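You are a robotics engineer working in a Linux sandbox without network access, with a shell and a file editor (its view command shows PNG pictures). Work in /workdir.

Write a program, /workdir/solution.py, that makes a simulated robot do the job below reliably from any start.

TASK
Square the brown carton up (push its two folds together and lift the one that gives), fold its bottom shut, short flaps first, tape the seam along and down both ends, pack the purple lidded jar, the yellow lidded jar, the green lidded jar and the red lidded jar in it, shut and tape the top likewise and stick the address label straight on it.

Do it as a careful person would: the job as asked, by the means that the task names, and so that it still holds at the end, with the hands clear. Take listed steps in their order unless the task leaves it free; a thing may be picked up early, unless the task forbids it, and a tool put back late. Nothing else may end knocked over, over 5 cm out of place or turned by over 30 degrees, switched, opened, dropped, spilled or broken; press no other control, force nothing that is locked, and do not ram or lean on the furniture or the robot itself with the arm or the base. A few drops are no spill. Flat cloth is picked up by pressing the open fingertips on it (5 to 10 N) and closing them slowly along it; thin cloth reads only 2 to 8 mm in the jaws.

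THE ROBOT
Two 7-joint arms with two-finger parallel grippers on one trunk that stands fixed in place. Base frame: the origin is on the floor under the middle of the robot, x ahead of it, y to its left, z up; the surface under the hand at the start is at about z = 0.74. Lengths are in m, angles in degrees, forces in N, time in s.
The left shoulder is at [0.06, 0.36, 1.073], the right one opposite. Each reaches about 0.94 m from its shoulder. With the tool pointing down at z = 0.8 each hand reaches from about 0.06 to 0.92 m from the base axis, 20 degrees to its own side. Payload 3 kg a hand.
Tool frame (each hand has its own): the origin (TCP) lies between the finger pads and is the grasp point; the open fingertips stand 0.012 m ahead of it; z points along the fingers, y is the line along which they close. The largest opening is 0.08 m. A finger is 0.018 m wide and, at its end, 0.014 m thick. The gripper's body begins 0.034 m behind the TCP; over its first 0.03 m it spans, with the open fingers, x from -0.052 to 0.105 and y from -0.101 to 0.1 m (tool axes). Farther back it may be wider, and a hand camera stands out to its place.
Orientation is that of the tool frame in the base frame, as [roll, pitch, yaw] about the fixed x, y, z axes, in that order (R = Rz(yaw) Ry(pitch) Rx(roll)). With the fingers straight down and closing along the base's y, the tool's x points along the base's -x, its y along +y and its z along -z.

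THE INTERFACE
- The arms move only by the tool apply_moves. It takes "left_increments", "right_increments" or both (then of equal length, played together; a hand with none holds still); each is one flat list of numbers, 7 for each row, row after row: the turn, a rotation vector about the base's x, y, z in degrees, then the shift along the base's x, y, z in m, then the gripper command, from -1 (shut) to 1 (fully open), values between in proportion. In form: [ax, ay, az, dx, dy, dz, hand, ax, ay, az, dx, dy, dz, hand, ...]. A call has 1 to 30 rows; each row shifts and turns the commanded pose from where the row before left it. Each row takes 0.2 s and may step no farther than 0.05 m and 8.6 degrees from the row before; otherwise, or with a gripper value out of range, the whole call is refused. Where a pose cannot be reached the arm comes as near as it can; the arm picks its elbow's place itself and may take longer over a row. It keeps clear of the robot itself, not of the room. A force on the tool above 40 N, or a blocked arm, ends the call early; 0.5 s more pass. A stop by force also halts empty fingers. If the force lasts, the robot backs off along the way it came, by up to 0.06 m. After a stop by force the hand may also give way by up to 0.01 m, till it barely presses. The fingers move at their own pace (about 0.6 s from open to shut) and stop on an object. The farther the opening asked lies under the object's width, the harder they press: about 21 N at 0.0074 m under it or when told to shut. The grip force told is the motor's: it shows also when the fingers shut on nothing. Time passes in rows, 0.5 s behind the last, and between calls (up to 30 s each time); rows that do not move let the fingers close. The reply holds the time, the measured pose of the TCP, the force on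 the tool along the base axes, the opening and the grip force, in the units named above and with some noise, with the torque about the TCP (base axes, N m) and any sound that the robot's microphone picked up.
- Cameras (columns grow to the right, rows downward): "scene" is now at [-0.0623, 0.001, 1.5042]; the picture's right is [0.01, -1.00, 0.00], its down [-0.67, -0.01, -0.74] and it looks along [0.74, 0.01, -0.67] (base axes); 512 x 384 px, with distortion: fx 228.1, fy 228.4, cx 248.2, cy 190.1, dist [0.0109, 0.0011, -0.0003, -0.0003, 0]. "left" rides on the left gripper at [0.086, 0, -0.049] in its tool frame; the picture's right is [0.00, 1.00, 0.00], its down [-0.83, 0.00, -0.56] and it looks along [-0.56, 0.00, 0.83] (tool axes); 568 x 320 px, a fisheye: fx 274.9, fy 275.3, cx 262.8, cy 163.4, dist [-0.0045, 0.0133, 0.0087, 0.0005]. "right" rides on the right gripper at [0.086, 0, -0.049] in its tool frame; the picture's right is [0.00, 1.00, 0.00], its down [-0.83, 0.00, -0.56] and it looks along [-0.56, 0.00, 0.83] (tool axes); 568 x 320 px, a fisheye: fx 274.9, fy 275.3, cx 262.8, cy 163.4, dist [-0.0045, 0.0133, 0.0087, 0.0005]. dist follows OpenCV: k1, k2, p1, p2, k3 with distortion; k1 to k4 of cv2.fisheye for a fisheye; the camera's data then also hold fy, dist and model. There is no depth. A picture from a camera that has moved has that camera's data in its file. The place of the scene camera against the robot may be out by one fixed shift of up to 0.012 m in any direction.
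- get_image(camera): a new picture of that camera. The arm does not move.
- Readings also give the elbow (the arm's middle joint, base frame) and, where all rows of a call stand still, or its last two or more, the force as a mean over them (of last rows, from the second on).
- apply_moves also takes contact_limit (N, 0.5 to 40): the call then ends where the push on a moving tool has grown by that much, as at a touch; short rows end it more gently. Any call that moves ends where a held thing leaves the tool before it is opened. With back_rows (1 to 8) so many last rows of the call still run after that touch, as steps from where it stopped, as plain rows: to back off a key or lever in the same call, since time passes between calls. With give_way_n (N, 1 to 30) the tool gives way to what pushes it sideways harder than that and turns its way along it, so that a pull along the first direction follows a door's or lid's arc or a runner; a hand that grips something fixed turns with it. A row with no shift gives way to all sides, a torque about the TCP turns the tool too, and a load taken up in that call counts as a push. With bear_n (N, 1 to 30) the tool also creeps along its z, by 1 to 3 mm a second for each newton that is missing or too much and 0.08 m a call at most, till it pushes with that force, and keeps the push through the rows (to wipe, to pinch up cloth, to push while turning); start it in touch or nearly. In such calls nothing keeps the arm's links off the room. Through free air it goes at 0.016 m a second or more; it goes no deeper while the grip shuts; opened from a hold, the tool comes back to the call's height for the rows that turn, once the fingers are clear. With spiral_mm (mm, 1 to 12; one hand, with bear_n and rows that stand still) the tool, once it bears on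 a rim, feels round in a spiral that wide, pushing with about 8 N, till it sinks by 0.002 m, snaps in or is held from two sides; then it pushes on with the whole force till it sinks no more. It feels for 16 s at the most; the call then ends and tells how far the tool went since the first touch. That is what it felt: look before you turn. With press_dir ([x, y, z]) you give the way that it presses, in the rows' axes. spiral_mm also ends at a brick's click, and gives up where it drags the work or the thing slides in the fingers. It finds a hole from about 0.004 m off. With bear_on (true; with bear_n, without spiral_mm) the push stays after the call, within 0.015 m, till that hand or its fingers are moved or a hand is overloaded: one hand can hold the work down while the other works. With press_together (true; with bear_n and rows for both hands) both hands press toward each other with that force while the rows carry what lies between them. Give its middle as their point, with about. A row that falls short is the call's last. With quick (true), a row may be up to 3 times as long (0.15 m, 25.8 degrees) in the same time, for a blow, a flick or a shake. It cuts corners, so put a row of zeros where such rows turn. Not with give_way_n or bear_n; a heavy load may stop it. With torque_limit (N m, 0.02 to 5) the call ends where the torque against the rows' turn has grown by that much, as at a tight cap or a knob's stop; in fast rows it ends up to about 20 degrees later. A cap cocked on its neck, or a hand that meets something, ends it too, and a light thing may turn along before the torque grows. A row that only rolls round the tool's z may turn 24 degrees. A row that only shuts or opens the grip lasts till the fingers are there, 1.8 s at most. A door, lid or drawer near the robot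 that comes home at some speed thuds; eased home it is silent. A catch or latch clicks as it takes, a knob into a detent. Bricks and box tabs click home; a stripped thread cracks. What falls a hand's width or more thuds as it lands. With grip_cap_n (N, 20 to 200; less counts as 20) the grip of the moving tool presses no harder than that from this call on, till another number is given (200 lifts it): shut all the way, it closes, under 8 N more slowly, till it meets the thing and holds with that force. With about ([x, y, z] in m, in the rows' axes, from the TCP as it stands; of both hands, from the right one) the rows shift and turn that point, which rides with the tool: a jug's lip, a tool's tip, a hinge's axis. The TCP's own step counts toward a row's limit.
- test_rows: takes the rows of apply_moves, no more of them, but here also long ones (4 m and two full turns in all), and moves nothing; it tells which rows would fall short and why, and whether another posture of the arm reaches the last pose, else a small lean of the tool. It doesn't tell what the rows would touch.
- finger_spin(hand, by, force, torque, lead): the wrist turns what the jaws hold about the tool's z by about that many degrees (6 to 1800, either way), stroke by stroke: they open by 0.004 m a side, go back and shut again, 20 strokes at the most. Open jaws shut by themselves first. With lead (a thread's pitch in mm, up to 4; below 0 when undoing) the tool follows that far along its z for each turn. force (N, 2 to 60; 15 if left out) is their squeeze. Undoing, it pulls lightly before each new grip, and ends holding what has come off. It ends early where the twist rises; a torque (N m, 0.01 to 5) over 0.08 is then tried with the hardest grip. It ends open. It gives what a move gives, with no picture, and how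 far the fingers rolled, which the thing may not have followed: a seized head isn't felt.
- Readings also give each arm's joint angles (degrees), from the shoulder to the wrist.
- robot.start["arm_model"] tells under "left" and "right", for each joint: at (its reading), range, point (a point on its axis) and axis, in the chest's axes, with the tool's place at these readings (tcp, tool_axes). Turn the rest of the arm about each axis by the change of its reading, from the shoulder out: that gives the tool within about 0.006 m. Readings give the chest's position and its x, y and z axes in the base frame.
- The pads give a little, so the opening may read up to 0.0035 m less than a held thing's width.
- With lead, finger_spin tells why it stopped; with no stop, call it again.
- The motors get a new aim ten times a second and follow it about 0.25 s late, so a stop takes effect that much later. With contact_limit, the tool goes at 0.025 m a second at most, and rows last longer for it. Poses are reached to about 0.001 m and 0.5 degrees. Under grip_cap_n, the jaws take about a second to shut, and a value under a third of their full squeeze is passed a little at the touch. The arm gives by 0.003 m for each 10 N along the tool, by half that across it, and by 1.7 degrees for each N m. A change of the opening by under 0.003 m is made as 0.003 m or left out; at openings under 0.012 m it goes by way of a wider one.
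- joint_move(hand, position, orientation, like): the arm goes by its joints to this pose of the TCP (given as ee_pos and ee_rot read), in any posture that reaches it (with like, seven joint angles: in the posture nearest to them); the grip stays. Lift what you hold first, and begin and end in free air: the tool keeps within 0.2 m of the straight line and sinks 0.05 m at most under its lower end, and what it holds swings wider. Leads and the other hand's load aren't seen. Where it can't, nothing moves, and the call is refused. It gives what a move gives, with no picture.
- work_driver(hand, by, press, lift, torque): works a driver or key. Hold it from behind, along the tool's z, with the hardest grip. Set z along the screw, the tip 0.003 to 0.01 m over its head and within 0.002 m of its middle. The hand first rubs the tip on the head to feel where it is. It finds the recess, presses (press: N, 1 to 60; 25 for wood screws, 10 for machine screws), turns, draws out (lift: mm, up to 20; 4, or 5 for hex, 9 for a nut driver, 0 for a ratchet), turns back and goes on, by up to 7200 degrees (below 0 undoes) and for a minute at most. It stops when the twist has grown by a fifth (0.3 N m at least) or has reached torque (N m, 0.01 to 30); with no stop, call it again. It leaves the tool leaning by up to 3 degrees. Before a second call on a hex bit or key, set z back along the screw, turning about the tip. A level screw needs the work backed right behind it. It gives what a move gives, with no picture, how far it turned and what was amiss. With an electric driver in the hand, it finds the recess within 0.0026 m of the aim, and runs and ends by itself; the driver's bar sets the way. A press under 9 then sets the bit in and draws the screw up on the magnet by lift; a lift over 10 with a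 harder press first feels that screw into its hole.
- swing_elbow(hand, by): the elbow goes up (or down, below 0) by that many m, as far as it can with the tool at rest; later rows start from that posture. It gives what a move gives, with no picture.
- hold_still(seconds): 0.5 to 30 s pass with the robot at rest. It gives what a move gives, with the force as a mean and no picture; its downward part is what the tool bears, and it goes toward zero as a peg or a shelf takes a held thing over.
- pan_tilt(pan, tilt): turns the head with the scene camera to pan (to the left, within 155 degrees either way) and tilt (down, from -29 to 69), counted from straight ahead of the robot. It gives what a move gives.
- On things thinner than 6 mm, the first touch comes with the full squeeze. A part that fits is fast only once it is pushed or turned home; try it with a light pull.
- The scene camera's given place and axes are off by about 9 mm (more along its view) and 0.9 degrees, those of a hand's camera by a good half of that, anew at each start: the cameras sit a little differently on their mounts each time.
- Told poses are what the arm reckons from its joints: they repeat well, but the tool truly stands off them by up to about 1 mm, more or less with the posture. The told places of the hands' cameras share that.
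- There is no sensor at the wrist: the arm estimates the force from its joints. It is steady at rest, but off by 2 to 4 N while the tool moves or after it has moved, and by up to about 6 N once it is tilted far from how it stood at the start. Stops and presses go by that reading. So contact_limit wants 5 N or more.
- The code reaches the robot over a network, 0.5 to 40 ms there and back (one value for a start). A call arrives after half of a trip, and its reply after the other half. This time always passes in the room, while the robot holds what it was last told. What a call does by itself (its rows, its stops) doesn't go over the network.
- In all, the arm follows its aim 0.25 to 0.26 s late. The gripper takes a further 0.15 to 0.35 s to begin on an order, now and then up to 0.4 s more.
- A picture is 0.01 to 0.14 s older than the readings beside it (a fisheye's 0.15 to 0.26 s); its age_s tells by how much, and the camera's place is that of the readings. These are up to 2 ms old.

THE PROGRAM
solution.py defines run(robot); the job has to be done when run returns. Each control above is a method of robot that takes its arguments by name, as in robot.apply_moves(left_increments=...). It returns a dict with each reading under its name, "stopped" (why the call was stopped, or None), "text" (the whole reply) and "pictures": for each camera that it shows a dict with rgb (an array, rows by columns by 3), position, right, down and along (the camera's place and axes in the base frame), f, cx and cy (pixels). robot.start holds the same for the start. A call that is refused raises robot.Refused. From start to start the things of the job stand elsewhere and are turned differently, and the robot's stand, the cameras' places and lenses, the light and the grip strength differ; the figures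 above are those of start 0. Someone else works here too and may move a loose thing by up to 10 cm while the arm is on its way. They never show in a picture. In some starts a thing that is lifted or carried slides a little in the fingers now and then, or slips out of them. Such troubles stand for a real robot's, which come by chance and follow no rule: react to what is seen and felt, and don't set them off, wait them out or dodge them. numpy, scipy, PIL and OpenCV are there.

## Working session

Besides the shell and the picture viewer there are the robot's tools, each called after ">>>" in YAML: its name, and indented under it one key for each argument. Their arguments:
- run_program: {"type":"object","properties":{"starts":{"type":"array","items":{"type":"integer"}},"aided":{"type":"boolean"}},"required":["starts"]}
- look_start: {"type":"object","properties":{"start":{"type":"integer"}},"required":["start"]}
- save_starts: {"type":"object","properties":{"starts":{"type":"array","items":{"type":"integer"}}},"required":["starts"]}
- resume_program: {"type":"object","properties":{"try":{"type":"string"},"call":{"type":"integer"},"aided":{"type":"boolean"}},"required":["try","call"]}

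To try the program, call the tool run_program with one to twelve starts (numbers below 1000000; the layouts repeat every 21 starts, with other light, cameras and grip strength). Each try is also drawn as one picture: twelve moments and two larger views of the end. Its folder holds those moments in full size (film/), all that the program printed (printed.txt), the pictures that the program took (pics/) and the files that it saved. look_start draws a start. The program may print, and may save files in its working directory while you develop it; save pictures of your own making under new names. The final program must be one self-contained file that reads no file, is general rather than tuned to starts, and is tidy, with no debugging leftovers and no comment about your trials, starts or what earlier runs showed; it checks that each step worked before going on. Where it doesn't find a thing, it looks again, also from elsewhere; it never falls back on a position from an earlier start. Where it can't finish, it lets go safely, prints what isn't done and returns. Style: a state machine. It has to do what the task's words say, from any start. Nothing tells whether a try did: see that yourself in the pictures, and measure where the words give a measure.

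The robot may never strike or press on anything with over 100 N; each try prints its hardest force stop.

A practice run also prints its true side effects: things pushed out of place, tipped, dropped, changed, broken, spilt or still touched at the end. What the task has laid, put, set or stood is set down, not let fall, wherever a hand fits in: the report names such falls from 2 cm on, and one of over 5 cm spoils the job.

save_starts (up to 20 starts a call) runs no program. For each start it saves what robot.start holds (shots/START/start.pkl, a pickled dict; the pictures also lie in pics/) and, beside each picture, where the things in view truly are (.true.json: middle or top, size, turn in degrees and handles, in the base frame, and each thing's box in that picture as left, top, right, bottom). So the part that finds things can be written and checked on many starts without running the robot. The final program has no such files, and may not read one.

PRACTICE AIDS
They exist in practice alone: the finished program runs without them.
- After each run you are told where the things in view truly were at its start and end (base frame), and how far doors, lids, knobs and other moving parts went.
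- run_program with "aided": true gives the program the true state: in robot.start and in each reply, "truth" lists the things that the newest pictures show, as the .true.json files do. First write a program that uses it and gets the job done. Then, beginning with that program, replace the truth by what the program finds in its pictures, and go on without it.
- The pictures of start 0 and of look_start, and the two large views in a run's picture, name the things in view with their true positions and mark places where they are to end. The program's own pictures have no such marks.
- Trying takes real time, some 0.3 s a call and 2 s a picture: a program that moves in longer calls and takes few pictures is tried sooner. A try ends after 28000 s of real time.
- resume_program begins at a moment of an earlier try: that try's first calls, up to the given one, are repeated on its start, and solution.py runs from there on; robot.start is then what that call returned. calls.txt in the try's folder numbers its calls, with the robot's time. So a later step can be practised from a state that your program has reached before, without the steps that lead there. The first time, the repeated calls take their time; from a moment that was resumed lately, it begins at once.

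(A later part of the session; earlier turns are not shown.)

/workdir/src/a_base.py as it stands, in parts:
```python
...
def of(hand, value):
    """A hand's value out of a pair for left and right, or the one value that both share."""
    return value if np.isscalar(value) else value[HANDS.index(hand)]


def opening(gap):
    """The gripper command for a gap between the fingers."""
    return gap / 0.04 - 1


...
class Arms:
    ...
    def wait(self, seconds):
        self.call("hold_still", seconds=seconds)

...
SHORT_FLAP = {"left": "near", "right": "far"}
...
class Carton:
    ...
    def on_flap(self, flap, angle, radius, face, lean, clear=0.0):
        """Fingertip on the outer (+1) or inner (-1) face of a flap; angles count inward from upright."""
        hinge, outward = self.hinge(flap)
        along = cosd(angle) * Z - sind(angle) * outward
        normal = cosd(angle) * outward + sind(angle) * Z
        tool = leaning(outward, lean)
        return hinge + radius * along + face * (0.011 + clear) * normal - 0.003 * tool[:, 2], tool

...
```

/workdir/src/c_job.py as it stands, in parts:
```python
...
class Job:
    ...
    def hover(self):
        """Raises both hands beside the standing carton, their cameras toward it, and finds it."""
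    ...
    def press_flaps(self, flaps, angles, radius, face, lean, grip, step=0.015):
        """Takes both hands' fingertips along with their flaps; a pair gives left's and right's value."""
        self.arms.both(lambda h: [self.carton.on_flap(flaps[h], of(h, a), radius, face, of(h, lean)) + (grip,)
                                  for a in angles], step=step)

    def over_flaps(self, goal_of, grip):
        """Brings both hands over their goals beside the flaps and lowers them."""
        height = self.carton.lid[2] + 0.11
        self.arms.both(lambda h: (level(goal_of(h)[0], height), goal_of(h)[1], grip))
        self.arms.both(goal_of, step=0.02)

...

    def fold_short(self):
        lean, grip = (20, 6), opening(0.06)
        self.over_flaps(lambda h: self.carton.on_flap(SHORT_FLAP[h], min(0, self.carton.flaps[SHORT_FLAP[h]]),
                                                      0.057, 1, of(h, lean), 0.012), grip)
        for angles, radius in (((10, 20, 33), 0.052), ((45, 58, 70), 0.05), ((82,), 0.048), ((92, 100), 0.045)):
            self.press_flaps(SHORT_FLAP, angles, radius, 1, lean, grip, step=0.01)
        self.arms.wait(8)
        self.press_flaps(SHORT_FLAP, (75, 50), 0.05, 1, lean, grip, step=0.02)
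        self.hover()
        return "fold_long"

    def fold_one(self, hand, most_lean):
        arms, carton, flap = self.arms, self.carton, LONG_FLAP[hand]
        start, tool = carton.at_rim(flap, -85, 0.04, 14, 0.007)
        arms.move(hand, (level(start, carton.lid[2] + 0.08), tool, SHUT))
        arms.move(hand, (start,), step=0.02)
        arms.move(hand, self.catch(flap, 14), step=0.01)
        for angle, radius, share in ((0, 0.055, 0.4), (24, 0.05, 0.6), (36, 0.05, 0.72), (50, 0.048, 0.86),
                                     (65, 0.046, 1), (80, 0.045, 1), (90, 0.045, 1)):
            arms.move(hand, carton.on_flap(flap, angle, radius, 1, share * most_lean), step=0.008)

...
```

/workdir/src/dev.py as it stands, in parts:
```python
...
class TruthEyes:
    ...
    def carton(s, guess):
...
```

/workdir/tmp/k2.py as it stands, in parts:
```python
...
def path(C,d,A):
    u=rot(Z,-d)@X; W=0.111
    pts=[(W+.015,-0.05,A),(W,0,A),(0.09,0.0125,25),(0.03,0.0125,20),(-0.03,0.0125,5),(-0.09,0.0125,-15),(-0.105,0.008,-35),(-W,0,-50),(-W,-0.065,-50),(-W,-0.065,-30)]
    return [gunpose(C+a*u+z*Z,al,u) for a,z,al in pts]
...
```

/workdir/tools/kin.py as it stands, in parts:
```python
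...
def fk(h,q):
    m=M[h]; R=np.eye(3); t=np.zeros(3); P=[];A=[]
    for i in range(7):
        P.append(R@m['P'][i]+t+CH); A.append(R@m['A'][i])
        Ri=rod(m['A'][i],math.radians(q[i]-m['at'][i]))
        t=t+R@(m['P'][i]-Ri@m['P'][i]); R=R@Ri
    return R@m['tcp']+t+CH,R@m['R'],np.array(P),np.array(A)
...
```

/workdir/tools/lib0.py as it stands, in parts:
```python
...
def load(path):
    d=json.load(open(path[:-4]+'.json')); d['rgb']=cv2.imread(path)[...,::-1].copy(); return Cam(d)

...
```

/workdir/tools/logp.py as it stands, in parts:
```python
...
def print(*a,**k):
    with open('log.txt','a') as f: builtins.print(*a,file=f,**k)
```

```bash
cd /workdir && cat src/dev.py src/b_see.py tools/build.py tools/log.sh tools/views.py
```

```text
# ================================================================ DEV HARNESS (never in the final program)
import sys, pickle, base64, builtins, inspect, json, time


def log(*a):
    with open('log.txt', 'a') as f:
        builtins.print(*a, file=f)


def r1(a, n=1):
    return [round(float(x), n) for x in a]


HAND_BOXES = dict(body=((-0.032, -0.1, -0.105), (0.032, 0.1, -0.034)), box=((-0.052, -0.035, -0.10), (-0.03, 0.035, -0.034)),
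                  stalk=((0.03, -0.02, -0.075), (0.105, 0.02, -0.034)), wrist=((-0.045, -0.045, -0.27), (0.045, 0.045, -0.10)))


def box_points(lo, hi):
    g = [np.linspace(a, b, max(2, int((b - a) / 0.02) + 1)) for a, b in zip(lo, hi)]
    return np.array(np.meshgrid(*g)).reshape(3, -1).T


HAND_PTS = {k: box_points(*b) for k, b in HAND_BOXES.items()}


def box_dist(P, lo, hi):
    return np.linalg.norm(np.maximum(0, np.maximum(np.array(lo) - P, P - np.array(hi))), axis=1).min()


def clearances(before, kw, things):
    worst = {}
    poses = {}
    n = 1
    for h in HANDS:
        p, R = vec(*before[h + '_ee_pos']), Rotation.from_euler('xyz', before[h + '_ee_rot'], degrees=True).as_matrix()
        poses[h] = [(p, R)]
        for row in np.reshape(kw.get(h + '_increments', []), (-1, 7)):
            p, R = p + row[3:6], Rotation.from_rotvec(row[:3], degrees=True).as_matrix() @ R
            poses[h].append((p, R))
        n = max(n, len(poses[h]))
    obst = {'table': (vec(0.95, 0, 0.72), np.eye(3), vec(0.4, 0.7, 0.02)), 'leaflet': (vec(1.0, 0, 0.85), np.eye(3), vec(0.04, 0.25, 0.12))}
    for name, t in things.items():
        if 'jar' in name or 'label' in name or 'gun' in name:
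            if t['centre'][2] < 0.82 and t.get('size'):
                obst[name.split()[0] if 'jar' in name else name.split()[-1]] = (vec(*t['centre']), rot(Z, t['yaw']), vec(*t['size']) / 2)
    for i in range(n):
        P = {h: poses[h][min(i, len(poses[h]) - 1)] for h in HANDS}
        for h in HANDS:
            if len(poses[h]) == 1:
                continue
            o = HANDS[1 - HANDS.index(h)]
            for part, pts in HAND_PTS.items():
                W = pts @ P[h][1].T + P[h][0]
                L = (W - P[o][0]) @ P[o][1]
                for other, b in HAND_BOXES.items():
                    k = 'hands'
                    d = box_dist(L, *b)
                    if d < worst.get(k, (9,))[0]:
                        worst[k] = (d, f'{h[0]}.{part}-{other}')
                for k, (c, R, half) in obst.items():
                    d = box_dist((W - c) @ R, -half, half)
                    if d < worst.get(k, (9,))[0]:
                        worst[k] = (d, f'{h[0]}.{part}')
    return ' '.join(f'[{k} {w} {d * 1000:.0f}]' for k, (d, w) in worst.items() if d < (0.02 if k == 'hands' else 0.012) and not (k == 'gun' and w[0] == 'r'))


class Proxy:
    """counts and logs the calls; keeps the truth"""

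    def __init__(s, robot, first):
        s.r, s.n, s.start, s.Refused = robot, first, robot.start, robot.Refused
        s.things = {t['name']: t for t in robot.start.get('truth') or []}
        s.fresh = set()
        s.job = None

    def __getattr__(s, name):
        def f(**kw):
            where = [f'{x.function}:{x.lineno}' for x in inspect.stack(0)[1:8]
                     if x.function not in ('call', 'go', 'move', 'both', 'f', 'run', 'set_grip', 'swing', 'wait', 'shoot', 'work')][:1]
            s.n += 1
            near = clearances(s.job.arms.reading, kw, s.things) if name == 'apply_moves' else ''
            try:
                r = getattr(s.r, name)(**kw)
            except s.r.Refused as e:
                log(s.n, name, where, 'REFUSED', e)
                raise
            for t in r.get('truth') or []:
                s.things[t['name']] = t
                s.fresh.add(t['name'])
            if name == 'get_image':
                p = dict(r['pictures'][kw['camera']])
                rec = dict(n=s.n, cam=kw['camera'], pic=p, truth=r.get('truth'), where=where, state=s.job and s.job.state,
                           reading={k: v for k, v in s.job.arms.reading.items() if k not in ('pictures', 'truth', 'text', 'arm_model')})
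                rec['pic']['rgb'] = cv2.imencode('.png', np.ascontiguousarray(p['rgb']))[1].tobytes()
                if KEEP:
                    pickle.dump(rec, open(f'view_{s.n:04d}.pkl', 'wb'))
                return r
            hs = [h for h in HANDS if h + '_increments' in kw or kw.get('hand') == h] or HANDS
            line = f"{s.n} t{r['time']:.0f} {where[0] if where else name}"
            for h in hs:
                line += (f" |{h[0].upper()} {r1(1000 * vec(*r[h + '_ee_pos']), None)} F{r1(r[h + '_wrist_force'])} g{r[h + '_finger_gap'] * 1000:.1f}")
                q = r[h + '_joint angles']
                m = np.minimum(np.array(q) - [-164, -99, -164, 6, -164, -33, -209], np.array([164, 99, 164, 174, 164, 179, 119]) - q)
                if VERBOSE or m.min() < 12:
                    line += f" q{r1(q, None)}"
                tq = vec(*r[h + '_wrist_torque'])
                if np.abs(tq).max() > 0.5:
                    line += f" T{r1(tq, 2)}"
            line = line.replace(', ', ',')
            for l in r['text'].splitlines():
                if l.startswith('heard') or 'reach' in l:
                    line += ' >> ' + l[:150]
            if r['stopped']:
                line += ' STOP ' + str(r['stopped'])
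            log(line + (' NEAR ' + near if near else ''))
            return r
        return f


def abbreviate(P, names):
    c = P.things.get('brown carton', {})
    s = f"c={c.get('centre')} yaw={c.get('yaw')} tilt={c.get('tilt')} "
    s += ' '.join(''.join(w[0] if w != 'back' else 'k' for w in n.split()[2:]) + '=' + str(round(t['now']))
                  for n, t in sorted(P.things.items()) if 'now' in t and 'carton' in n and n in names)
    return s


class TruthEyes:
    def __init__(s, arms):
        s.arms = arms

    def look(s, *cams):
        P = s.arms.robot
        P.fresh = set()
        for c in cams:
            s.arms.call('get_image', camera=c)
        return P.things

    def need(s, names, *cams):
        T = s.look(*cams)
        miss = [n for n in names if n not in s.arms.robot.fresh]
        if miss:
            fresh = s.arms.robot.fresh
            s.look('scene')
            s.arms.robot.fresh |= fresh
            miss = [n for n in names if n not in s.arms.robot.fresh]
            if miss:
                log('   stale', miss)
        return T

    def table_edge(s):
        return 0.55

    def flat(s, guess=None):
        T = s.need(['brown carton'], 'left', 'right')
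        log('   FLAT', abbreviate(s.arms.robot, s.arms.robot.fresh))
        c = T['brown carton']
        return Flat(c['centre'], c['yaw'] + 90, 180 - T['brown carton back wall']['now'])

    def carton(s, guess):
        walls = ['brown carton', 'brown carton back wall', 'brown carton left wall', 'brown carton right wall']
        T = s.need(walls, 'left', 'right')
        f, k, l, r = (vec(*T[n]['centre']) for n in walls)
        mid = (f + k + l + r) / 4
        u = unit(level(r - l, 0)); u *= np.sign(u @ guess.u)
        w = unit(level(k - f, 0)); w *= np.sign(w @ guess.v)
        yaw = math.degrees(math.atan2(u[1], u[0]))
        skew = math.degrees(math.atan2(w[1], w[0])) - 90 - yaw
        c = Carton(mid, yaw, guess.upright, skew)
        for name, p in zip(('front', 'back', 'left', 'right'), (f, k, l, r)):
            key = ('left' if (p - mid) @ c.v > 0 else 'right') if name in ('front', 'back') else ('far' if (p - mid) @ c.u > 0 else 'near')
            c.flaps[key] = T.get(f"brown carton {name} {'top' if guess.upright else 'bottom'} flap", {}).get('now', 0)
        log(f"   CARTON {r1(mid * 1000)} yaw {yaw:.1f} skew {skew:.1f} tilt {T['brown carton']['tilt']}", {k: round(v) for k, v in c.flaps.items()})
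        return c

    def thing(s, name, cam):
        t = s.need([name], cam)[name]
        log('   SEEN', name, t['centre'], t['yaw'], t['tilt'])
        return vec(*t['centre']), t['yaw']

    def gun(s, guess=None):
        return s.thing('red tape gun', 'right')

    def jar(s, colour, guess=None):
        return s.thing(colour + ' lidded jar', 'left')[0]

    def label(s, guess=None):
        p, yaw = s.thing('address label', 'right')
        return p, yaw + 90


def snapshot(job):
    A = job.arms
    keep = {k: v for k, v in job.__dict__.items() if k not in ('arms', 'eyes', 'step')}
    eyes = {k: v for k, v in job.eyes.__dict__.items() if k not in ('arms', 'real')}
    def plain(v):
        if isinstance(v, (Flat, Carton)):
            return ('__obj__', type(v).__name__, v.__dict__)
        return v
    pickle.dump(dict(n=A.robot.n, job={k: plain(v) for k, v in keep.items()}, eyes={k: plain(v) for k, v in eyes.items()},
                     aim=A.aim, grip=A.grip, things=A.robot.things), open(f'snap_{A.robot.n:04d}_{job.state}.pkl', 'wb'))


def restore(job, S):
    def rich(v):
        if isinstance(v, tuple) and len(v) == 3 and isinstance(v[0], str) and v[0] == '__obj__':
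            o = object.__new__(globals()[v[1]]); o.__dict__.update(v[2]); return o
        return v
    job.__dict__.update({k: rich(v) for k, v in S['job'].items()})
    job.eyes.__dict__.update({k: rich(v) for k, v in S['eyes'].items()})
    job.arms.aim, job.arms.grip = S['aim'], S['grip']
    job.arms.robot.things = {**S['things'], **job.arms.robot.things}


class Halt(BaseException):
    pass


def run(robot):
    S = pickle.loads(base64.b64decode(SNAP)) if SNAP else None
    P = Proxy(robot, S['n'] if S else 0)
    job = Job(P)
    P.job = job
    if EYES:
        job.eyes = globals()[EYES](job.arms)
    if S:
        restore(job, S)
    if BEGIN:
        job.state = BEGIN
    step = job.step
    def stepped():
        log(f'== {job.state} (after call {P.n})')
        snapshot(job)
        if job.state == UNTIL:
            raise Halt
        try:
            return step()
        except Setback as e:
            log('SETBACK', job.state, e)
            if STRICT:
                job.arms.call('get_image', camera='left'); job.arms.call('get_image', camera='right'); job.arms.call('get_image', camera='scene')
                raise Halt
            raise
    job.step = stepped
    try:
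        job.work()
    except Halt:
        pass
    except Exception:
        import traceback
        log(traceback.format_exc())


class Eyes:
    def __init__(self, arms):
        self.arms = arms
#!/usr/bin/env python3
"""build.py [final] [from=RUN:STATE[:k]] [until=STATE] [begin=STATE] [eyes=TruthEyes] [v=1] [strict=0] [keep=0] [x=extra.py]"""
import sys,glob,base64,os
os.chdir('/workdir')
o=dict(a.split('=',1) if '=' in a else (a,'1') for a in sys.argv[1:])
src=''.join(open(f).read() for f in sorted(glob.glob('src/[a-z]_*.py')))
if 'final' not in o:
    snap=''
    if 'from' in o:
        r,st,*k=o['from'].split(':'); d=glob.glob(f'runs/{int(r):03d}_*')[0]
        fs=sorted(glob.glob(f'{d}/**/snap_*_{st}.pkl',recursive=True)); f=fs[int(k[0]) if k else 0]
        snap=base64.b64encode(open(f,'rb').read()).decode(); print('resume',os.path.basename(d),'call',int(os.path.basename(f).split('_')[1]))
    src+=open('src/dev.py').read()
    for x in o.get('x','').split(','):
        if x: src+='\n'+open(x).read()
    src+=f"\nSNAP={snap!r}\nUNTIL={o.get('until')!r}\nBEGIN={o.get('begin')!r}\nEYES={o.get('eyes','TruthEyes')!r}\nVERBOSE={int(o.get('v',0))}\nSTRICT={int(o.get('strict',1))}\nKEEP={int(o.get('keep',1))}\n"
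open('solution.py','w').write(src)
compile(src,'solution.py','exec')
#!/bin/bash
R=$(ls -d /workdir/runs/* | tail -1); echo $R $(date +%T); cat $(find $R -name log.txt) | cut -c1-${1:-260}
#!/usr/bin/env python3
"""views.py run cols scale n1 n2 ... : montage of kept views (call numbers), hand views turned so that up is up"""
import sys,glob,pickle,cv2,numpy as np
d=glob.glob(f'/workdir/runs/{int(sys.argv[1]):03d}_*')[0]; cols=int(sys.argv[2]); sc=float(sys.argv[3]); ims=[]
for n in sys.argv[4:]:
    n,*crop=n.split(':')
    r=pickle.load(open(f'{d}/view_{int(n):04d}.pkl','rb')); im=cv2.imdecode(np.frombuffer(r['pic']['rgb'],np.uint8),1)[...,::-1].copy()
    if r['pic']['down'][2]>0: im=im[::-1,::-1].copy()
    if crop:
        x,y,w,h=map(int,crop[0].split(',')); im=im[y:y+h,x:x+w]
    im=cv2.resize(im,None,fx=sc,fy=sc,interpolation=cv2.INTER_CUBIC if sc>1 else cv2.INTER_AREA)
    cv2.putText(im,f"{n} {r['cam']}",(3,12),0,0.45,(0,255,255),1); ims.append(im)
H=max(i.shape[0] for i in ims);W=max(i.shape[1] for i in ims)
ims=[cv2.copyMakeBorder(i,0,H-i.shape[0],0,W-i.shape[1],0) for i in ims]
while len(ims)%cols: ims.append(ims[0]*0)
cv2.imwrite('/workdir/tmp/a.png',np.vstack([np.hstack(ims[i:i+cols]) for i in range(0,len(ims),cols)]))
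```

```bash
cd /workdir && tools/log.sh 220; cat tools/aik.py tools/kin.py; ls runs/044*/ runs/044*/*/ | head -60
```

```text
/workdir/runs/044_start0 23:34:24
== upend (after call 52)
53 t90 upend:385 |L [566,-14,1008] F[-1.0,1.6,-4.4] g3.4
54 t93 upend:389 |L [653,-149,985] F[0.0,1.7,-3.2] g3.4
55 t94 upend:390 |L [653,-148,971] F[0.4,1.2,-1.3] g3.4
56 t96 upend:391 |L [653,-148,971] F[0.1,1.4,-1.6] g28.3
57 t97 hover:298 |L [654,-148,1054] F[1.2,0.8,-2.9] g28.3 |R [550,-441,1053] F[-1.1,-1.8,-2.0] g0.0
58 t100 hover:299 |L [625,16,1054] F[1.8,0.0,-2.4] g80.1 |R [606,-164,1052] F[0.6,-1.2,0.1] g80.1
   CARTON [653.5, -79.0, 861.0] yaw -5.9 skew -6.6 tilt 90 {'left': 0, 'right': -1, 'near': 0, 'far': 0}
== splay_long (after call 60)
61 t103 over_flaps:406 |L [660,-23,1023] F[1.8,1.0,-2.5] g0.0 |R [648,-138,1023] F[0.6,-0.9,-1.0] g0.0
62 t104 over_flaps:407 |L [660,-24,969] F[1.0,0.2,-0.2] g0.0 |R [648,-137,969] F[-0.2,-0.6,3.0] g0.0
63 t105 press_flaps:400 |L [661,-3,969] F[-1.6,-6.4,-1.4] g0.0 |R [645,-158,967] F[1.9,6.5,1.4] g0.0
64 t106 press_flaps:400 |L [664,20,962] F[-0.6,-3.8,0.1] g0.0 |R [643,-180,960] F[0.1,4.4,5.3] g0.0
65 t107 press_flaps:400 |L [666,34,945] F[-1.1,-3.3,0.2] g0.0 |R [641,-195,944] F[3.1,4.0,2.3] g0.0
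66 t108 press_flaps:400 |L [667,42,928] F[1.1,-3.1,1.7] g0.0 |R [641,-203,927] F[1.5,2.1,5.3] g0.0
67 t109 press_flaps:400 |L [667,43,928] F[1.1,-2.7,1.3] g0.0 |R [641,-203,926] F[0.7,1.5,5.4] g0.0
68 t117 bend_out:414 |L [667,43,927] F[1.2,-2.2,1.4] g0.0 |R [641,-203,926] F[0.9,1.1,4.9] g0.0
69 t119 press_flaps:400 |L [665,20,959] F[1.3,1.7,-4.5] g0.0 |R [643,-181,958] F[0.5,-1.7,-0.2] g0.0
70 t120 hover:298 |L [665,20,1052] F[-0.3,0.9,-1.7] g0.0 |R [643,-181,1052] F[2.1,-0.8,-0.5] g0.0
71 t121 hover:299 |L [634,12,1053] F[0.6,1.5,-2.0] g80.1 |R [614,-168,1052] F[-0.8,-2.2,0.3] g79.8
   CARTON [652.5, -82.5, 861.0] yaw -6.8 skew -4.8 tilt 90 {'left': -52, 'right': -52, 'near': 0, 'far': 0}
== fold_short (after call 73)
74 t124 over_flaps:406 |L [534,-69,1024] F[1.8,0.3,-0.4] g60.1 |R [772,-98,1023] F[0.7,-1.7,0.6] g59.8
75 t125 over_flaps:407 |L [534,-69,968] F[1.4,-0.2,-1.9] g60.1 |R [772,-98,967] F[0.6,-0.8,0.6] g59.8
76 t127 press_flaps:400 |L [573,-75,961] F[-4.8,1.3,-1.1] g60.1 |R [731,-94,962] F[4.9,-2.2,2.9] g59.8
77 t130 press_flaps:400 |L [575,-75,960] F[-3.6,2.0,-1.8] g60.1 |R [726,-92,958] F[3.3,0.1,3.4] g60.1 >> left hand out of reach, approached as far as the arm can: row 1 (row 1: the arm would meet the other arm; short by 
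SETBACK fold_short the left hand fell short of its aim
"""analytic IK (q7 as parameter) and path feasibility"""
import sys; sys.path.insert(0,'/workdir/tools')
import numpy as np
from lib0 import V,rot,frame,unit,cosd,sind,X,Y,Z,DOWN
LO=np.array([-164,-99,-164,6,-164,-33,-209.]);HI=np.array([164,99,164,174,164,179,119.])
def Rz(a):
    c,s=np.cos(a),np.sin(a); o=np.zeros_like(a); return np.stack([np.stack([c,-s,o],-1),np.stack([s,c,o],-1),np.stack([o,o,o+1],-1)],-2)
def Ry(a):
    c,s=np.cos(a),np.sin(a); o=np.zeros_like(a); return np.stack([np.stack([c,o,s],-1),np.stack([o,o+1,o],-1),np.stack([-s,o,c],-1)],-2)
T=lambda R:np.swapaxes(R,-1,-2)
mv=lambda R,v:np.einsum('...ij,...j->...i',R,v)
def aik(h,p,R,dq=1.0):
    sg=1 if h=='right' else -1
    S=V(0.06,-0.36*sg,1.073)
    q7=np.radians(np.arange(-209,119.01,dq))
    R6=R@Rz(-sg*q7)
    W=p-R[:,2]*0.2071+0.088*R6[:,:,0]
    d=S-W; L=np.linalg.norm(d,axis=1)
    a,b=np.hypot(.316,.0825),np.hypot(.384,.0825); al,be=np.arctan2(.0825,.316),np.arctan2(.0825,.384)
    c=(L*L-a*a-b*b)/(2*a*b); ok=np.abs(c)<=1
    out=[]
    for s4 in (1,):
        q4=s4*np.arccos(np.clip(c,-1,1))+al+be
        # shoulder as seen from the wrist in link 4's frame
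        e=V(.0825,0,-.384)+mv(Ry(-q4),V(-.0825,0,-.316))
        d6=mv(T(R6),d)
        r=np.hypot(d6[:,0],d6[:,2]); k=e[:,2]/r; ok2=ok&(np.abs(k)<=1)
        for s6 in (1,-1):
            q6=np.arctan2(-d6[:,0],d6[:,2])+s6*np.arccos(np.clip(k,-1,1))
            q6=(q6+np.radians(107))%(2*np.pi)-np.radians(107)
            d5=mv(Ry(q6),d6)
            z5=np.arctan2(e[:,1],e[:,0])-np.arctan2(d5[:,1],d5[:,0]); z5=(z5+np.pi)%(2*np.pi)-np.pi
            R3=R6@Ry(-q6)@Rz(-z5)@Ry(-q4)
            for s2 in (1,-1):
                q2=s2*np.arccos(np.clip(R3[:,2,2],-1,1))
                z1=np.arctan2(s2*R3[:,1,2],s2*R3[:,0,2]); z3=np.arctan2(s2*R3[:,2,1],-s2*R3[:,2,0])
                q=np.degrees(np.stack([sg*z1,q2,sg*z3,q4,sg*z5,q6,q7],1))
                el=S+mv(R3,V(.0825,0,.316))
                out.append(np.hstack([q,el])[ok2])
    q=np.vstack(out); m=np.minimum(q[:,:7]-LO,HI-q[:,:7]); m[:,3]=np.minimum(m[:,3],q[:,3]-28)
    m=m.min(1); k=m>0
    return q[k],m[k]
def path_margin(h,path,jump=22,dq=1.0,trace=False,elbow_min=0.85):
    """best min-margin along a continuous path"""
    prev=None; hist=[]
    for p,R in path:
        q,m=aik(h,p,R,dq); k=(q[:,9]>elbow_min)&(q[:,7]>-0.1); q,m=q[k],m[k]
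        if not len(q): return (-1,len(hist)) if trace else -1
        if prev is not None:
            D=np.abs(q[:,None,:7]-prev[0][None,:,:7]).max(2)
            s=np.where(D<jump,prev[1][None]-D*1e-3,-1); j=s.argmax(1); m=np.minimum(m,s.max(1))
            if m.max()<=0: return (-1,len(hist)) if trace else -1
        else: j=None
        prev=(q,m); hist.append((q,j))
    if not trace: return m.max()
    i=m.argmax(); best=m[i]; qs=[]
    for q,j in hist[::-1]:
        qs.append(q[i]); i=j[i] if j is not None else None
    return best,np.array(qs[::-1])
if __name__=='__main__':
    from kin import fk
    np.set_printoptions(precision=2,suppress=True,linewidth=200)
    for h in ('left','right'):
        q0=[20,40,30,100,60,50,30]; p,R,_,_=fk(h,q0); q,m=aik(h,p,R); print(q[np.abs(q[:,:7]-q0).max(1).argmin()],len(q))
import pickle,numpy as np,math,sys
sys.path.insert(0,'/workdir/tools')
from lib0 import *
AM=pickle.load(open('/workdir/shots/0/start.pkl','rb'))['arm_model']
CH=V(0,0,1.073)
def rod(a,t):
    K=np.array([[0,-a[2],a[1]],[a[2],0,-a[0]],[-a[1],a[0],0]]); return np.eye(3)+math.sin(t)*K+(1-math.cos(t))*K@K
M={h:dict(at=V(*m['at']),lo=V(*[r[0] for r in m['range']]),hi=V(*[r[1] for r in m['range']]),P=np.array(m['point']),A=np.array([unit(a) for a in m['axis']]),tcp=V(*m['tcp']),R=np.array(m['tool_axes']).T) for h,m in AM.items()}
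def fk(h,q):
    m=M[h]; R=np.eye(3); t=np.zeros(3); P=[];A=[]
    for i in range(7):
        P.append(R@m['P'][i]+t+CH); A.append(R@m['A'][i])
        Ri=rod(m['A'][i],math.radians(q[i]-m['at'][i]))
        t=t+R@(m['P'][i]-Ri@m['P'][i]); R=R@Ri
    return R@m['tcp']+t+CH,R@m['R'],np.array(P),np.array(A)
def ik(h,p,R,q0,it=80,center=0.05):
    m=M[h]; q=np.array(q0,float); mid=(m['lo']+m['hi'])/2; rg=(m['hi']-m['lo'])/2
    for k in range(it):
        pp,RR,P,A=fk(h,q)
        e=np.r_[p-pp,0.3*Rot.from_matrix(R@RR.T).as_rotvec()]
        J=np.vstack([np.cross(A,pp-P).T,0.3*A.T])
        Jp=J.T@np.linalg.inv(J@J.T+1e-4*np.eye(6))
        u=(q-mid)/rg
        dq=Jp@e
        if k<it-10: dq+=(np.eye(7)-Jp@J)@(-center*4*u**5)
        dq*=min(1,0.3/max(1e-9,np.abs(dq).max()))
        q=np.clip(q+np.degrees(dq),m['lo'],m['hi'])
    pp,RR,P,A=fk(h,q)
    return q,np.linalg.norm(p-pp)+0.3*Rot.from_matrix(R@RR.T).magnitude()
def margin(h,q): return np.minimum(q-M[h]['lo'],M[h]['hi']-q)
HOME={'left':V(-1.1,-6.3,-0.1,122.6,0,63.7,-1.3),'right':V(8.8,1.4,4.7,113.6,0,65,13.4)}
def best(h,p,R,n=12,seed=0):
    rng=np.random.default_rng(seed); out=[]
    for i in range(n):
        q0=HOME[h]+(rng.normal(0,1,7)*[40,25,40,30,70,40,80] if i else 0)
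        q,e=ik(h,p,R,np.clip(q0,M[h]['lo'],M[h]['hi']))
        if e<2e-3: out.append((margin(h,q).min(),q))
    return sorted(out,key=lambda a:-a[0])
if __name__=='__main__':
    np.set_printoptions(precision=3,suppress=True)
    print(fk('right',[29.0, 71.0, -0.1, 27.2, -17.8, 55.2, 35.8])[0],[0.8565, 0.0381, 0.9836])
    print(fk('right',[0,0,0,0,0,0,0])[:3])
    print(fk('left',[0,0,0,90,0,90,0])[:3])
runs/044_start0/:
calls.txt
film
film.png
log.txt
pics
printed.txt
snap_0052_upend.pkl
snap_0060_splay_long.pkl
snap_0073_fold_short.pkl
solution.py
view_0059.pkl
view_0060.pkl
view_0072.pkl
view_0073.pkl
view_0078.pkl
view_0079.pkl
view_0080.pkl

runs/044_start0/film/:
00_40s.png
01_46s.png
02_51s.png
03_56s.png
04_81s.png
05_90s.png
06_101s.png
07_106s.png
08_117s.png
09_124s.png
10_130s.png
11_130s.png

runs/044_start0/pics/:
074_left.json
074_left.png
075_right.json
075_right.png
090_left.json
090_left.png
091_right.json
091_right.png
097_left.json
097_left.png
098_right.json
098_right.png
099_scene.json
099_scene.png
```

View /workdir/start0/pics/000_scene.png

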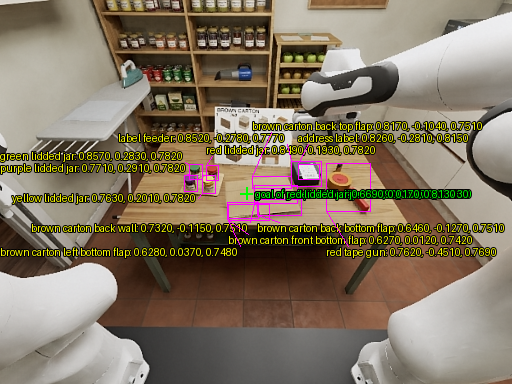

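```bash
cd /workdir && python3 - <<'E'
import pickle,sys
sys.path.insert(0,'tools')
import numpy as np
from kin import *
np.set_printoptions(precision=3,suppress=True,linewidth=200)
r=pickle.load(open('runs/044_start0/view_0078.pkl','rb'))['reading']
for h in ('left','right'):
    q=r[h+'_joint angles']; print(h,q,r[h+'_elbow']); print(fk(h,q)[2])
E
grep -n "77" runs/044_start0/calls.txt | head; grep "^77" runs/044_start0/log.txt; cat runs/044_start0/printed.txt | tail -5
```

```text
left [47.3, 22.2, -6.3, 110.7, -17.3, 32.0, 48.2] [0.199, 0.2221, 1.3339]
[[ 0.06   0.36   1.073]
 [ 0.06   0.36   1.073]
 [ 0.141  0.272  1.366]
 [ 0.199  0.223  1.335]
 [ 0.458  0.005  1.135]
 [ 0.458  0.005  1.135]
 [ 0.541 -0.071  1.054]]
right [-21.4, 72.5, 81.5, 71.3, -65.9, 91.1, -125.3] [0.3739, -0.3949, 1.1561]
[[ 0.06  -0.36   1.073]
 [ 0.06  -0.36   1.073]
 [ 0.341 -0.47   1.168]
 [ 0.374 -0.395  1.156]
 [ 0.688 -0.16   1.169]
 [ 0.688 -0.16   1.169]
 [ 0.736 -0.093  1.058]]
77:77 129.8 s apply_moves
77 t130 press_flaps:400 |L [575,-75,960] F[-3.6,2.0,-1.8] g60.1 |R [726,-92,958] F[3.3,0.1,3.4] g60.1 >> left hand out of reach, approached as far as the arm can: row 1 (row 1: the arm would meet the other arm; short by 0.003 m and 0.0 degrees)
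```

View /workdir/runs/044_start0/film/11_130s.png

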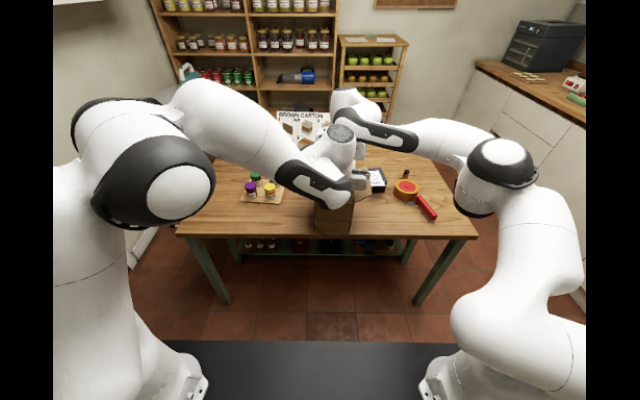

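```bash
cd /workdir && python3 - <<'E'
import re
s=open('src/c_job.py').read()
old=s[s.index("    def fold_short(self):"):s.index("    def fold_one(self")]
new='''    def fold_short(self):
        """Open fingers, held square, also push the carton square; the hands lean out to keep the wrists apart."""
        grip = opening(0.06)
        self.over_flaps(lambda h: self.carton.on_flap(SHORT_FLAP[h], min(0, self.carton.flaps[SHORT_FLAP[h]]),
                                                      0.057, 1, of(h, (22, 6)), 0.012), grip)
        for angles, radius, lean in (((10, 20, 33), 0.052, (28, 8)), ((45, 58, 70), 0.05, (37, 13)),
                                     ((82,), 0.048, (39, 15)), ((92, 100), 0.045, (40, 16))):
            self.press_flaps(SHORT_FLAP, angles, radius, 1, lean, grip, step=0.01)
        self.arms.wait(8)
        self.press_flaps(SHORT_FLAP, (75, 50), 0.05, 1, (38, 13), grip, step=0.02)
        self.hover()
        return "fold_long"

'''
s=s.replace(old,new)
open('src/c_job.py','w').write(s)
E
tools/build.py from=44:fold_short until=fetch_label
```

```text
resume 044_start0 call 73
```

>>> resume_program:
  try: "044_start0"
  call: 73
  aided: true

```text
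start 0: the program ran to its end; ended at 354 s after 124 calls; force stops 0; side effects: none; picture: runs/045_start0/film.png
truly, at the start (base frame, m): brown carton middle [0.713, 0.023, 0.742], turned -82.0 degrees; purple lidded jar middle [0.771, 0.291, 0.782], turned -103.0 degrees; brown carton inside top [0.669, 0.017, 0.813], turned -82.0 degrees; yellow lidded jar middle [0.763, 0.201, 0.782], turned -85.0 degrees; green lidded jar middle [0.857, 0.283, 0.782], turned -90.0 degrees; red lidded jar middle [0.849, 0.193, 0.782], turned -107.0 degrees; address label middle [0.826, -0.281, 0.815], turned -85.0 degrees; brown carton back bottom flap middle [0.646, -0.127, 0.751], turned to 0.0 degrees (shut 90.0, open 0.0); brown carton back wall middle [0.732, -0.115, 0.751], turned to 178.0 degrees (shut 90.0, open 0.0); label feeder middle [0.852, -0.278, 0.777], turned -85.0 degrees; brown carton back top flap middle [0.817, -0.104, 0.751], turned to 0.0 degrees (shut 90.0, open 0.0); brown carton front bottom flap middle [0.627, 0.012, 0.742], turned to 0.0 degrees (shut 90.0, open 0.0); red tape gun middle [0.762, -0.451, 0.769], turned 14.0 degrees; brown carton left bottom flap middle [0.628, 0.037, 0.748], turned to 0.0 degrees (shut 90.0, open 0.0)
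truly, at the end (base frame, m): brown carton middle [0.655, -0.159, 0.792], turned 176.0 degrees; purple lidded jar middle [0.771, 0.291, 0.782], turned -103.0 degrees; brown carton inside top [0.661, -0.087, 0.748], turned 176.0 degrees; yellow lidded jar middle [0.763, 0.201, 0.782], turned -85.0 degrees; green lidded jar middle [0.857, 0.283, 0.782], turned -90.0 degrees; red lidded jar middle [0.849, 0.193, 0.782], turned -107.0 degrees; address label middle [0.826, -0.281, 0.815], turned -85.0 degrees; brown carton right top flap middle [0.561, -0.079, 0.875], turned to -0.0 degrees (shut 90.0, open 0.0); brown carton left top flap middle [0.754, -0.094, 0.875], turned to 0.0 degrees (shut 90.0, open 0.0); brown carton front top flap middle [0.653, -0.192, 0.855], turned to -70.1 degrees (shut 90.0, open 0.0); brown carton back top flap middle [0.663, 0.018, 0.855], turned to -70.1 degrees (shut 90.0, open 0.0); brown carton back wall middle [0.66, -0.015, 0.792], turned to 92.7 degrees (shut 90.0, open 0.0); brown carton right wall middle [0.561, -0.079, 0.792], turned to 87.3 degrees (shut 90.0, open 0.0); brown carton left wall middle [0.754, -0.094, 0.792], turned to 87.3 degrees (shut 90.0, open 0.0); brown carton front bottom flap middle [0.658, -0.123, 0.742], turned to 90.2 degrees (shut 90.0, open 0.0); brown carton left bottom flap middle [0.719, -0.093, 0.746], turned to 89.9 degrees (shut 90.0, open 0.0)
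truly, parts that move: brown carton back bottom flap turns from 90 (shut) to 0 (open) degrees: 0 at the start, -88.4 to 90.4 on the way, 90.2 at the end; brown carton back wall turns from 90 (shut) to 0 (open) degrees: 178 at the start, 91.7 to 178 on the way, 92.7 at the end; brown carton back top flap turns from 90 (shut) to 0 (open) degrees: 0 at the start, -118.1 to 4.2 on the way, -70.1 at the end; brown carton front bottom flap turns from 90 (shut) to 0 (open) degrees: 0 at the start, -89.6 to 90.3 on the way, 90.2 at the end; brown carton left bottom flap turns from 90 (shut) to 0 (open) degrees: 0 at the start, 0 to 102.1 on the way, 89.9 at the end; brown carton right bottom flap turns from 90 (shut) to 0 (open) degrees: -0 at the start, -0 to 102.3 on the way, 89.9 at the end; brown carton right wall turns from 90 (shut) to 0 (open) degrees: 88.3 at the start, 83 to 88.3 on the way, 87.3 at the end; brown carton left wall turns from 90 (shut) to 0 (open) degrees: 88.3 at the start, 83 to 88.3 on the way, 87.3 at the end
```

```bash
cd /workdir && tools/log.sh 200
```

```text
/workdir/runs/045_start0 23:41:37
== fold_short (after call 73)
74 t124 over_flaps:406 |L [534,-69,1023] F[2.0,-0.9,-1.0] g60.1 |R [772,-98,1023] F[1.3,-0.8,0.6] g59.8
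75 t126 over_flaps:407 |L [533,-70,968] F[1.1,0.9,-2.8] g60.1 |R [771,-98,967] F[0.5,-0.9,1.2] g59.8
76 t127 press_flaps:400 |L [573,-75,960] F[-4.6,1.4,-1.8] g60.1 |R [731,-94,961] F[5.9,-3.0,1.0] g59.8
77 t129 press_flaps:400 |L [597,-78,940] F[-3.8,1.3,1.2] g60.1 |R [707,-91,939] F[4.2,-0.7,3.6] g59.8
78 t130 press_flaps:400 |L [601,-79,930] F[-2.1,2.7,2.2] g59.8 |R [704,-90,930] F[3.0,0.7,5.2] g59.8
79 t131 press_flaps:400 |L [602,-78,915] F[2.0,1.1,1.9] g60.1 |R [704,-90,915] F[0.7,0.4,6.5] g59.8
80 t139 fold_short:451 |L [602,-78,915] F[1.9,1.3,1.4] g60.1 |R [704,-90,915] F[1.3,0.2,6.0] g59.8
81 t141 press_flaps:400 |L [587,-76,950] F[1.9,0.3,-4.6] g60.1 |R [718,-91,950] F[1.0,0.1,-1.1] g59.8
82 t142 hover:298 |L [586,-76,1054] F[2.3,0.3,-4.2] g60.1 |R [718,-92,1052] F[0.6,-0.4,-0.7] g59.8
83 t145 hover:299 |L [634,9,1053] F[0.2,0.8,-2.8] g80.1 |R [612,-170,1052] F[0.5,-0.1,1.3] g79.8
   CARTON [656.2, -81.0, 861.0] yaw -4.7 skew -2.5 tilt 90 {'left': -51, 'right': -52, 'near': 60, 'far': 60}
== fold_long (after call 85)
86 t147 fold_long:470 |L [671,77,1033] F[-0.5,1.2,-3.5] g80.1 |R [652,-136,992] F[-0.4,-1.3,1.3] g79.8
87 t150 fold_long:471 |R [651,-136,916] F[-1.8,0.0,7.5] g79.8
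88 t151 fold_one:459 |L [670,69,993] F[1.7,0.4,-1.8] g0.0
89 t154 fold_one:460 |L [670,69,886] F[0.7,-0.4,-1.5] g0.0
90 t156 fold_one:461 |L [666,17,970] F[0.8,5.2,-4.2] g0.0
91 t157 fold_one:464 |L [665,2,969] F[2.3,4.4,-2.3] g0.0
92 t158 fold_one:464 |L [663,-18,964] F[1.7,2.8,-2.0] g0.0
93 t159 fold_one:464 |L [663,-27,961] F[1.5,5.9,-0.6] g0.0
94 t160 fold_one:464 |L [662,-36,954] F[2.6,7.2,-1.0] g0.0
95 t161 fold_one:464 |L [662,-42,945] F[-0.7,8.3,1.5] g0.0
96 t162 fold_one:464 |L [662,-47,936] F[1.9,8.4,5.8] g0.0
97 t163 fold_one:464 |L [661,-52,928] F[0.5,5.3,5.3] g0.0 NEAR [hands l.box-box 19]
98 t165 fold_long:473 |R [651,-155,982] F[1.2,-3.0,0.7] g79.8
99 t166 fold_one:459 |R [644,-234,992] F[0.1,-0.2,0.8] g0.0
100 t168 fold_one:460 |R [644,-234,885] F[0.5,-1.6,2.8] g0.0
101 t171 fold_one:461 |R [648,-182,970] F[-1.4,-4.1,-0.8] g0.0
102 t172 fold_one:464 |R [649,-167,968] F[1.5,-3.5,-0.8] g0.0
103 t173 fold_one:464 |R [651,-146,963] F[0.8,-5.4,0.1] g0.0
104 t174 fold_one:464 |R [652,-136,960] F[-1.3,-3.5,1.9] g0.0
105 t175 fold_one:464 |R [653,-128,952] F[-0.3,-6.6,1.7] g0.0
106 t176 fold_one:464 |R [653,-121,943] F[-0.1,-6.1,3.3] g0.0
107 t177 fold_one:464 |R [654,-116,933] F[-1.3,-5.5,4.2] g0.0 NEAR [hands r.box-box 20]
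108 t178 fold_one:464 |R [654,-113,928] F[1.0,-6.1,14.0] g0.0 NEAR [hands r.box-box 18]
109 t188 fold_long:475 |L [661,-52,928] F[2.3,3.4,3.0] g0.0 |R [654,-113,928] F[0.9,-6.0,13.9] g0.0
110 t189 press_flaps:400 |L [662,-36,950] F[0.9,-0.4,-3.7] g0.0 |R [652,-128,949] F[-1.0,0.9,-1.2] g0.0 NEAR [hands l.box-box 17]
111 t190 hover:298 |L [661,-36,1053] F[0.3,1.4,-2.1] g0.0 |R [652,-128,1052] F[2.1,-2.0,-0.8] g0.0
112 t192 hover:299 |L [635,12,1053] F[0.4,1.1,-2.3] g80.1 |R [619,-170,1052] F[1.9,-0.1,0.4] g80.1
   CARTON [656.2, -86.5, 861.0] yaw -5.0 skew -2.1 tilt 90 {'left': 53, 'right': 52, 'near': 89, 'far': 89}
== hold_shut (after call 114)
115 t196 hold_shut:498 |L [599,-81,983] F[-0.1,1.0,-1.7] g49.9 |R [601,-421,999] F[2.6,-1.2,1.7] g80.1
116 t198 hold_shut:500 |L [599,-81,937] F[1.4,0.4,4.1] g49.7
117 t199 press_down:492 |L [599,-82,930] F[0.6,-0.2,7.6] g49.1
118 t200 press_down:492 |L [599,-82,927] F[-2.0,1.6,16.2] g48.9
119 t200 press_down:492 |L [599,-83,927] F[-2.1,0.5,22.3] g48.9
== take_gun (after call 119)
   stale ['red tape gun']
   SEEN red tape gun [0.762, -0.451, 0.769] 14.0 0
122 t202 take_gun:510 |R [720,-481,844] F[-0.3,-0.6,0.0] g49.9
123 t204 take_gun:511 |R [720,-481,765] F[-1.1,0.7,3.3] g49.9
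124 t206 take_gun:512 |R [720,-481,764] F[-0.9,0.4,-0.2] g22.1
125 t209 take_gun:513 |R [719,-481,1014] F[0.4,-0.9,-4.1] g22.1
== tape_far_end (after call 125)
126 t214 tape_far_end:529 |R [650,-321,1119] F[-1.1,-1.8,-5.9] g22.1
127 t217 tape_far_end:530 |R [829,-100,1047] F[0.7,-0.1,-6.2] g22.1
128 t219 roll:523 |R [815,-100,1049] F[4.9,1.1,-6.7] g27.6 T[0.06,-0.95,-0.13]
129 t222 roll:523 |R [815,-100,1096] F[4.8,-0.8,-7.6] g30.7 T[-0.03,-1.0,-0.32] >> heard: rip, rip
130 t226 roll:523 |R [786,-97,1132] F[-0.9,0.1,-6.5] g22.1 >> heard: rip
== tape_seam (after call 130)
131 t228 roll:523 |R [787,-97,1114] F[0.3,-0.3,8.1] g24.2 T[0.07,0.52,-0.03] >> heard: rip
132 t232 roll:523 |R [720,-92,1113] F[3.1,-2.1,4.0] g24.7 >> heard: rip, rip
133 t232 tape_seam:549 |L [598,-81,932] F[1.0,0.2,-3.3] g49.9
134 t237 tape_seam:550 |L [683,-31,936] F[0.6,0.8,-2.2] g49.9 NEAR [hands l.box-body 10]
135 t238 press_down:492 |L [682,-32,929] F[0.1,1.8,-1.6] g49.9
136 t239 press_down:492 |L [683,-32,928] F[-3.3,2.8,11.7] g50.2
137 t240 press_down:492 |L [682,-32,928] F[-5.4,3.5,19.1] g50.2
138 t246 roll:523 |R [545,-76,1113] F[1.5,-0.1,8.7] g22.1 T[0.08,-0.61,0.2] >> heard: rip, rip, rip, rip
139 t248 roll:523 |R [504,-72,1105] F[0.8,-0.9,3.3] g22.4 T[0.02,-0.7,-0.01] >> heard: rip
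== tape_near_end (after call 139)
140 t254 roll:523 |R [365,-60,976] F[-0.4,1.3,-5.0] g22.4 q[6,-12,25,169,139,73,-60]
141 t254 roll:523 |R [369,-62,975] F[-1.4,2.3,-6.2] g22.4 q[5,-11,25,168,138,73,-61]
142 t255 roll:523 |R [371,-61,974] F[-4.1,2.2,-6.1] g22.4 q[5,-10,25,168,138,73,-61]
143 t256 roll:523 |R [372,-61,976] F[-6.5,1.3,-4.9] g22.4 q[5,-10,25,168,138,73,-60] >> heard: rip
144 t257 roll:523 |R [374,-61,975] F[-5.2,1.0,-5.5] g22.6 q[5,-10,24,168,137,73,-60]
145 t257 roll:523 |R [376,-62,976] F[-5.3,1.1,-5.5] g23.1 q[5,-10,24,167,137,73,-60] >> heard: rip
146 t260 roll:523 |R [378,-61,931] F[-3.2,1.2,-5.2] g23.4 q[3,2,23,165,135,76,-70] >> heard: rip
147 t265 roll:523 |R [456,-69,1167] F[-1.5,1.1,-5.5] g22.1 >> heard: snap
148 t266 tape_near_end:570 |L [683,-32,935] F[0.3,1.2,-4.6] g49.9
149 t268 tape_near_end:571 |L [673,74,1053] F[1.7,-1.5,-3.3] g49.9
== return_gun (after call 149)
150 t270 return_gun:577 |R [600,-324,1118] F[1.6,0.7,-6.3] g22.1
151 t274 return_gun:578 |R [719,-482,1013] F[1.4,-1.0,-4.5] g22.1
152 t276 return_gun:579 |R [719,-483,792] F[0.4,-1.5,-3.6] g22.1
153 t278 return_gun:580 |R [720,-484,764] F[1.2,-2.1,-0.4] g22.1
154 t280 return_gun:581 |R [719,-483,763] F[0.5,-0.7,2.1] g49.9
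155 t282 return_gun:582 |R [600,-384,997] F[0.8,0.0,0.2] g49.9
   SEEN red tape gun [0.762, -0.455, 0.769] 14.0 0
157 t283 hover:298 |L [672,74,1053] F[2.3,1.0,-2.1] g49.9 |R [600,-384,1051] F[1.5,-0.2,-1.0] g49.9
158 t287 hover:299 |L [636,6,1053] F[1.3,1.9,-2.5] g80.1 |R [618,-178,1050] F[-0.2,1.0,0.2] g80.1
   CARTON [656.8, -86.5, 861.0] yaw -4.4 skew -2.7 tilt 90 {'left': 90, 'right': 90, 'near': 90, 'far': 90}
== turn_over (after call 160)
161 t290 turn_over:609 |L [643,115,1053] F[1.1,0.1,-2.8] g80.1
162 t294 turn_over:610 |L [670,81,969] F[0.0,1.4,-3.0] g80.1
163 t297 turn_over:609 |R [612,-289,1050] F[-1.6,1.7,0.5] g80.1
164 t301 turn_over:610 |R [643,-255,970] F[0.3,-2.0,-2.0] g80.1
165 t303 through:604 |L [664,12,845] F[0.8,0.6,-2.9] g80.1 |R [649,-186,846] F[-0.8,0.6,-2.3] g80.1 NEAR [table l.stalk 9]
166 t304 through:604 |L [665,0,846] F[2.8,9.8,-2.6] g80.1 |R [651,-173,846] F[-2.0,-11.5,-2.1] g80.1 NEAR [table l.stalk 9]
167 t306 through:604 |L [665,0,864] F[2.1,9.2,-5.8] g80.1 |R [651,-173,866] F[-0.4,-9.3,-4.6] g80.1 NEAR [table r.stalk 9]
168 t307 through:604 |L [665,0,928] F[2.8,10.4,-3.7] g80.1 |R [652,-172,930] F[-2.6,-10.4,-4.4] g80.1
169 t314 through:604 |L [665,-1,928] F[2.6,9.4,-4.3] g80.1 |R [652,-172,930] F[0.2,-11.5,-2.3] g80.1
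170 t315 through:604 |L [665,-1,929] F[0.8,10.3,-2.4] g80.1 |R [652,-173,930] F[-0.8,-7.4,-1.7] g80.1
171 t318 through:604 |L [665,-1,824] F[0.6,9.7,-1.7] g80.1 |R [652,-173,824] F[-0.3,-9.4,-0.8] g80.1 NEAR [yellow l.wrist 11]
172 t319 through:604 |L [665,-1,811] F[0.0,12.1,4.7] g80.1 |R [652,-173,812] F[-1.3,-8.5,8.0] g80.1 NEAR [purple l.wrist 9] [yellow l.wrist 6]
173 t320 through:604 |L [664,10,809] F[0.8,0.1,-4.2] g80.1 |R [650,-183,809] F[0.5,0.9,-1.4] g80.1 NEAR [purple l.wrist 8] [yellow l.wrist 6]
174 t323 through:604 |L [672,101,969] F[1.9,0.8,-2.9] g80.1 |R [642,-274,968] F[-1.6,1.8,-0.7] g80.1 NEAR [purple l.wrist 11] [yellow l.wrist 10]
175 t325 turn_over:622 |L [642,116,1015] F[0.6,-0.4,-2.9] g80.1
176 t328 turn_over:622 |R [611,-284,1015] F[-1.5,-0.8,-0.3] g80.1
177 t329 hover:298 |L [643,115,1014] F[1.2,-0.7,-2.7] g80.1 |R [611,-284,1015] F[-1.4,-0.7,-0.3] g80.1
178 t332 hover:299 |L [634,5,984] F[1.2,0.8,-3.2] g80.1 |R [620,-175,984] F[-0.1,-0.9,0.2] g80.1
   CARTON [658.5, -87.0, 792.0] yaw -4.7 skew 2.8 tilt 90 {'left': 1, 'right': 1, 'near': 0, 'far': 0}
== splay_long (after call 180)
181 t334 over_flaps:406 |L [663,-30,955] F[1.0,-0.5,-3.0] g0.0 |R [654,-144,955] F[-0.7,-0.5,0.6] g0.0
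182 t335 over_flaps:407 |L [663,-30,900] F[2.0,0.0,0.2] g0.0 |R [654,-144,900] F[0.3,-1.5,0.8] g0.0
183 t336 press_flaps:400 |L [664,-10,899] F[1.8,-6.3,-1.7] g0.0 |R [652,-165,900] F[1.6,7.3,1.6] g0.0
184 t337 press_flaps:400 |L [666,13,893] F[-0.4,-4.4,2.0] g0.0 |R [651,-187,893] F[1.2,3.6,5.5] g0.0
185 t338 press_flaps:400 |L [668,27,876] F[-1.1,-5.3,0.7] g0.0 |R [650,-202,876] F[2.0,5.2,4.6] g0.0
186 t338 press_flaps:400 |L [668,36,859] F[0.5,-3.4,2.3] g0.0 |R [649,-211,859] F[-0.8,2.2,3.8] g0.0
187 t339 press_flaps:400 |L [669,37,834] F[-0.9,-0.6,4.9] g0.0 |R [650,-210,834] F[1.3,0.2,6.4] g0.0
188 t348 bend_out:414 |L [669,37,833] F[-0.2,-0.5,4.0] g0.0 |R [650,-210,834] F[1.3,-0.1,5.3] g0.0
189 t350 press_flaps:400 |L [666,14,890] F[1.0,0.5,-3.5] g0.0 |R [650,-189,890] F[-0.2,-2.2,-1.1] g0.0
190 t351 hover:298 |L [666,14,984] F[1.2,0.4,-3.0] g0.0 |R [651,-188,985] F[3.1,-1.2,-0.2] g0.0
191 t352 hover:299 |L [635,6,985] F[0.3,-0.7,-2.6] g80.1 |R [622,-175,984] F[0.2,-0.3,1.1] g80.1
   CARTON [657.5, -86.8, 792.0] yaw -4.4 skew 2.5 tilt 90 {'left': -70, 'right': -70, 'near': 0, 'far': 0}
== splay_short (after call 193)
194 t354 over_flaps:406 |L [607,-35,972] F[1.1,-0.2,-3.5] g0.0 |R [681,-134,969] F[0.3,-3.4,0.4] g0.0 >> left hand out of reach, approached as far as the arm can: row 7 (row 7: the arm would meet the 
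SETBACK splay_short the left hand fell short of its aim
```

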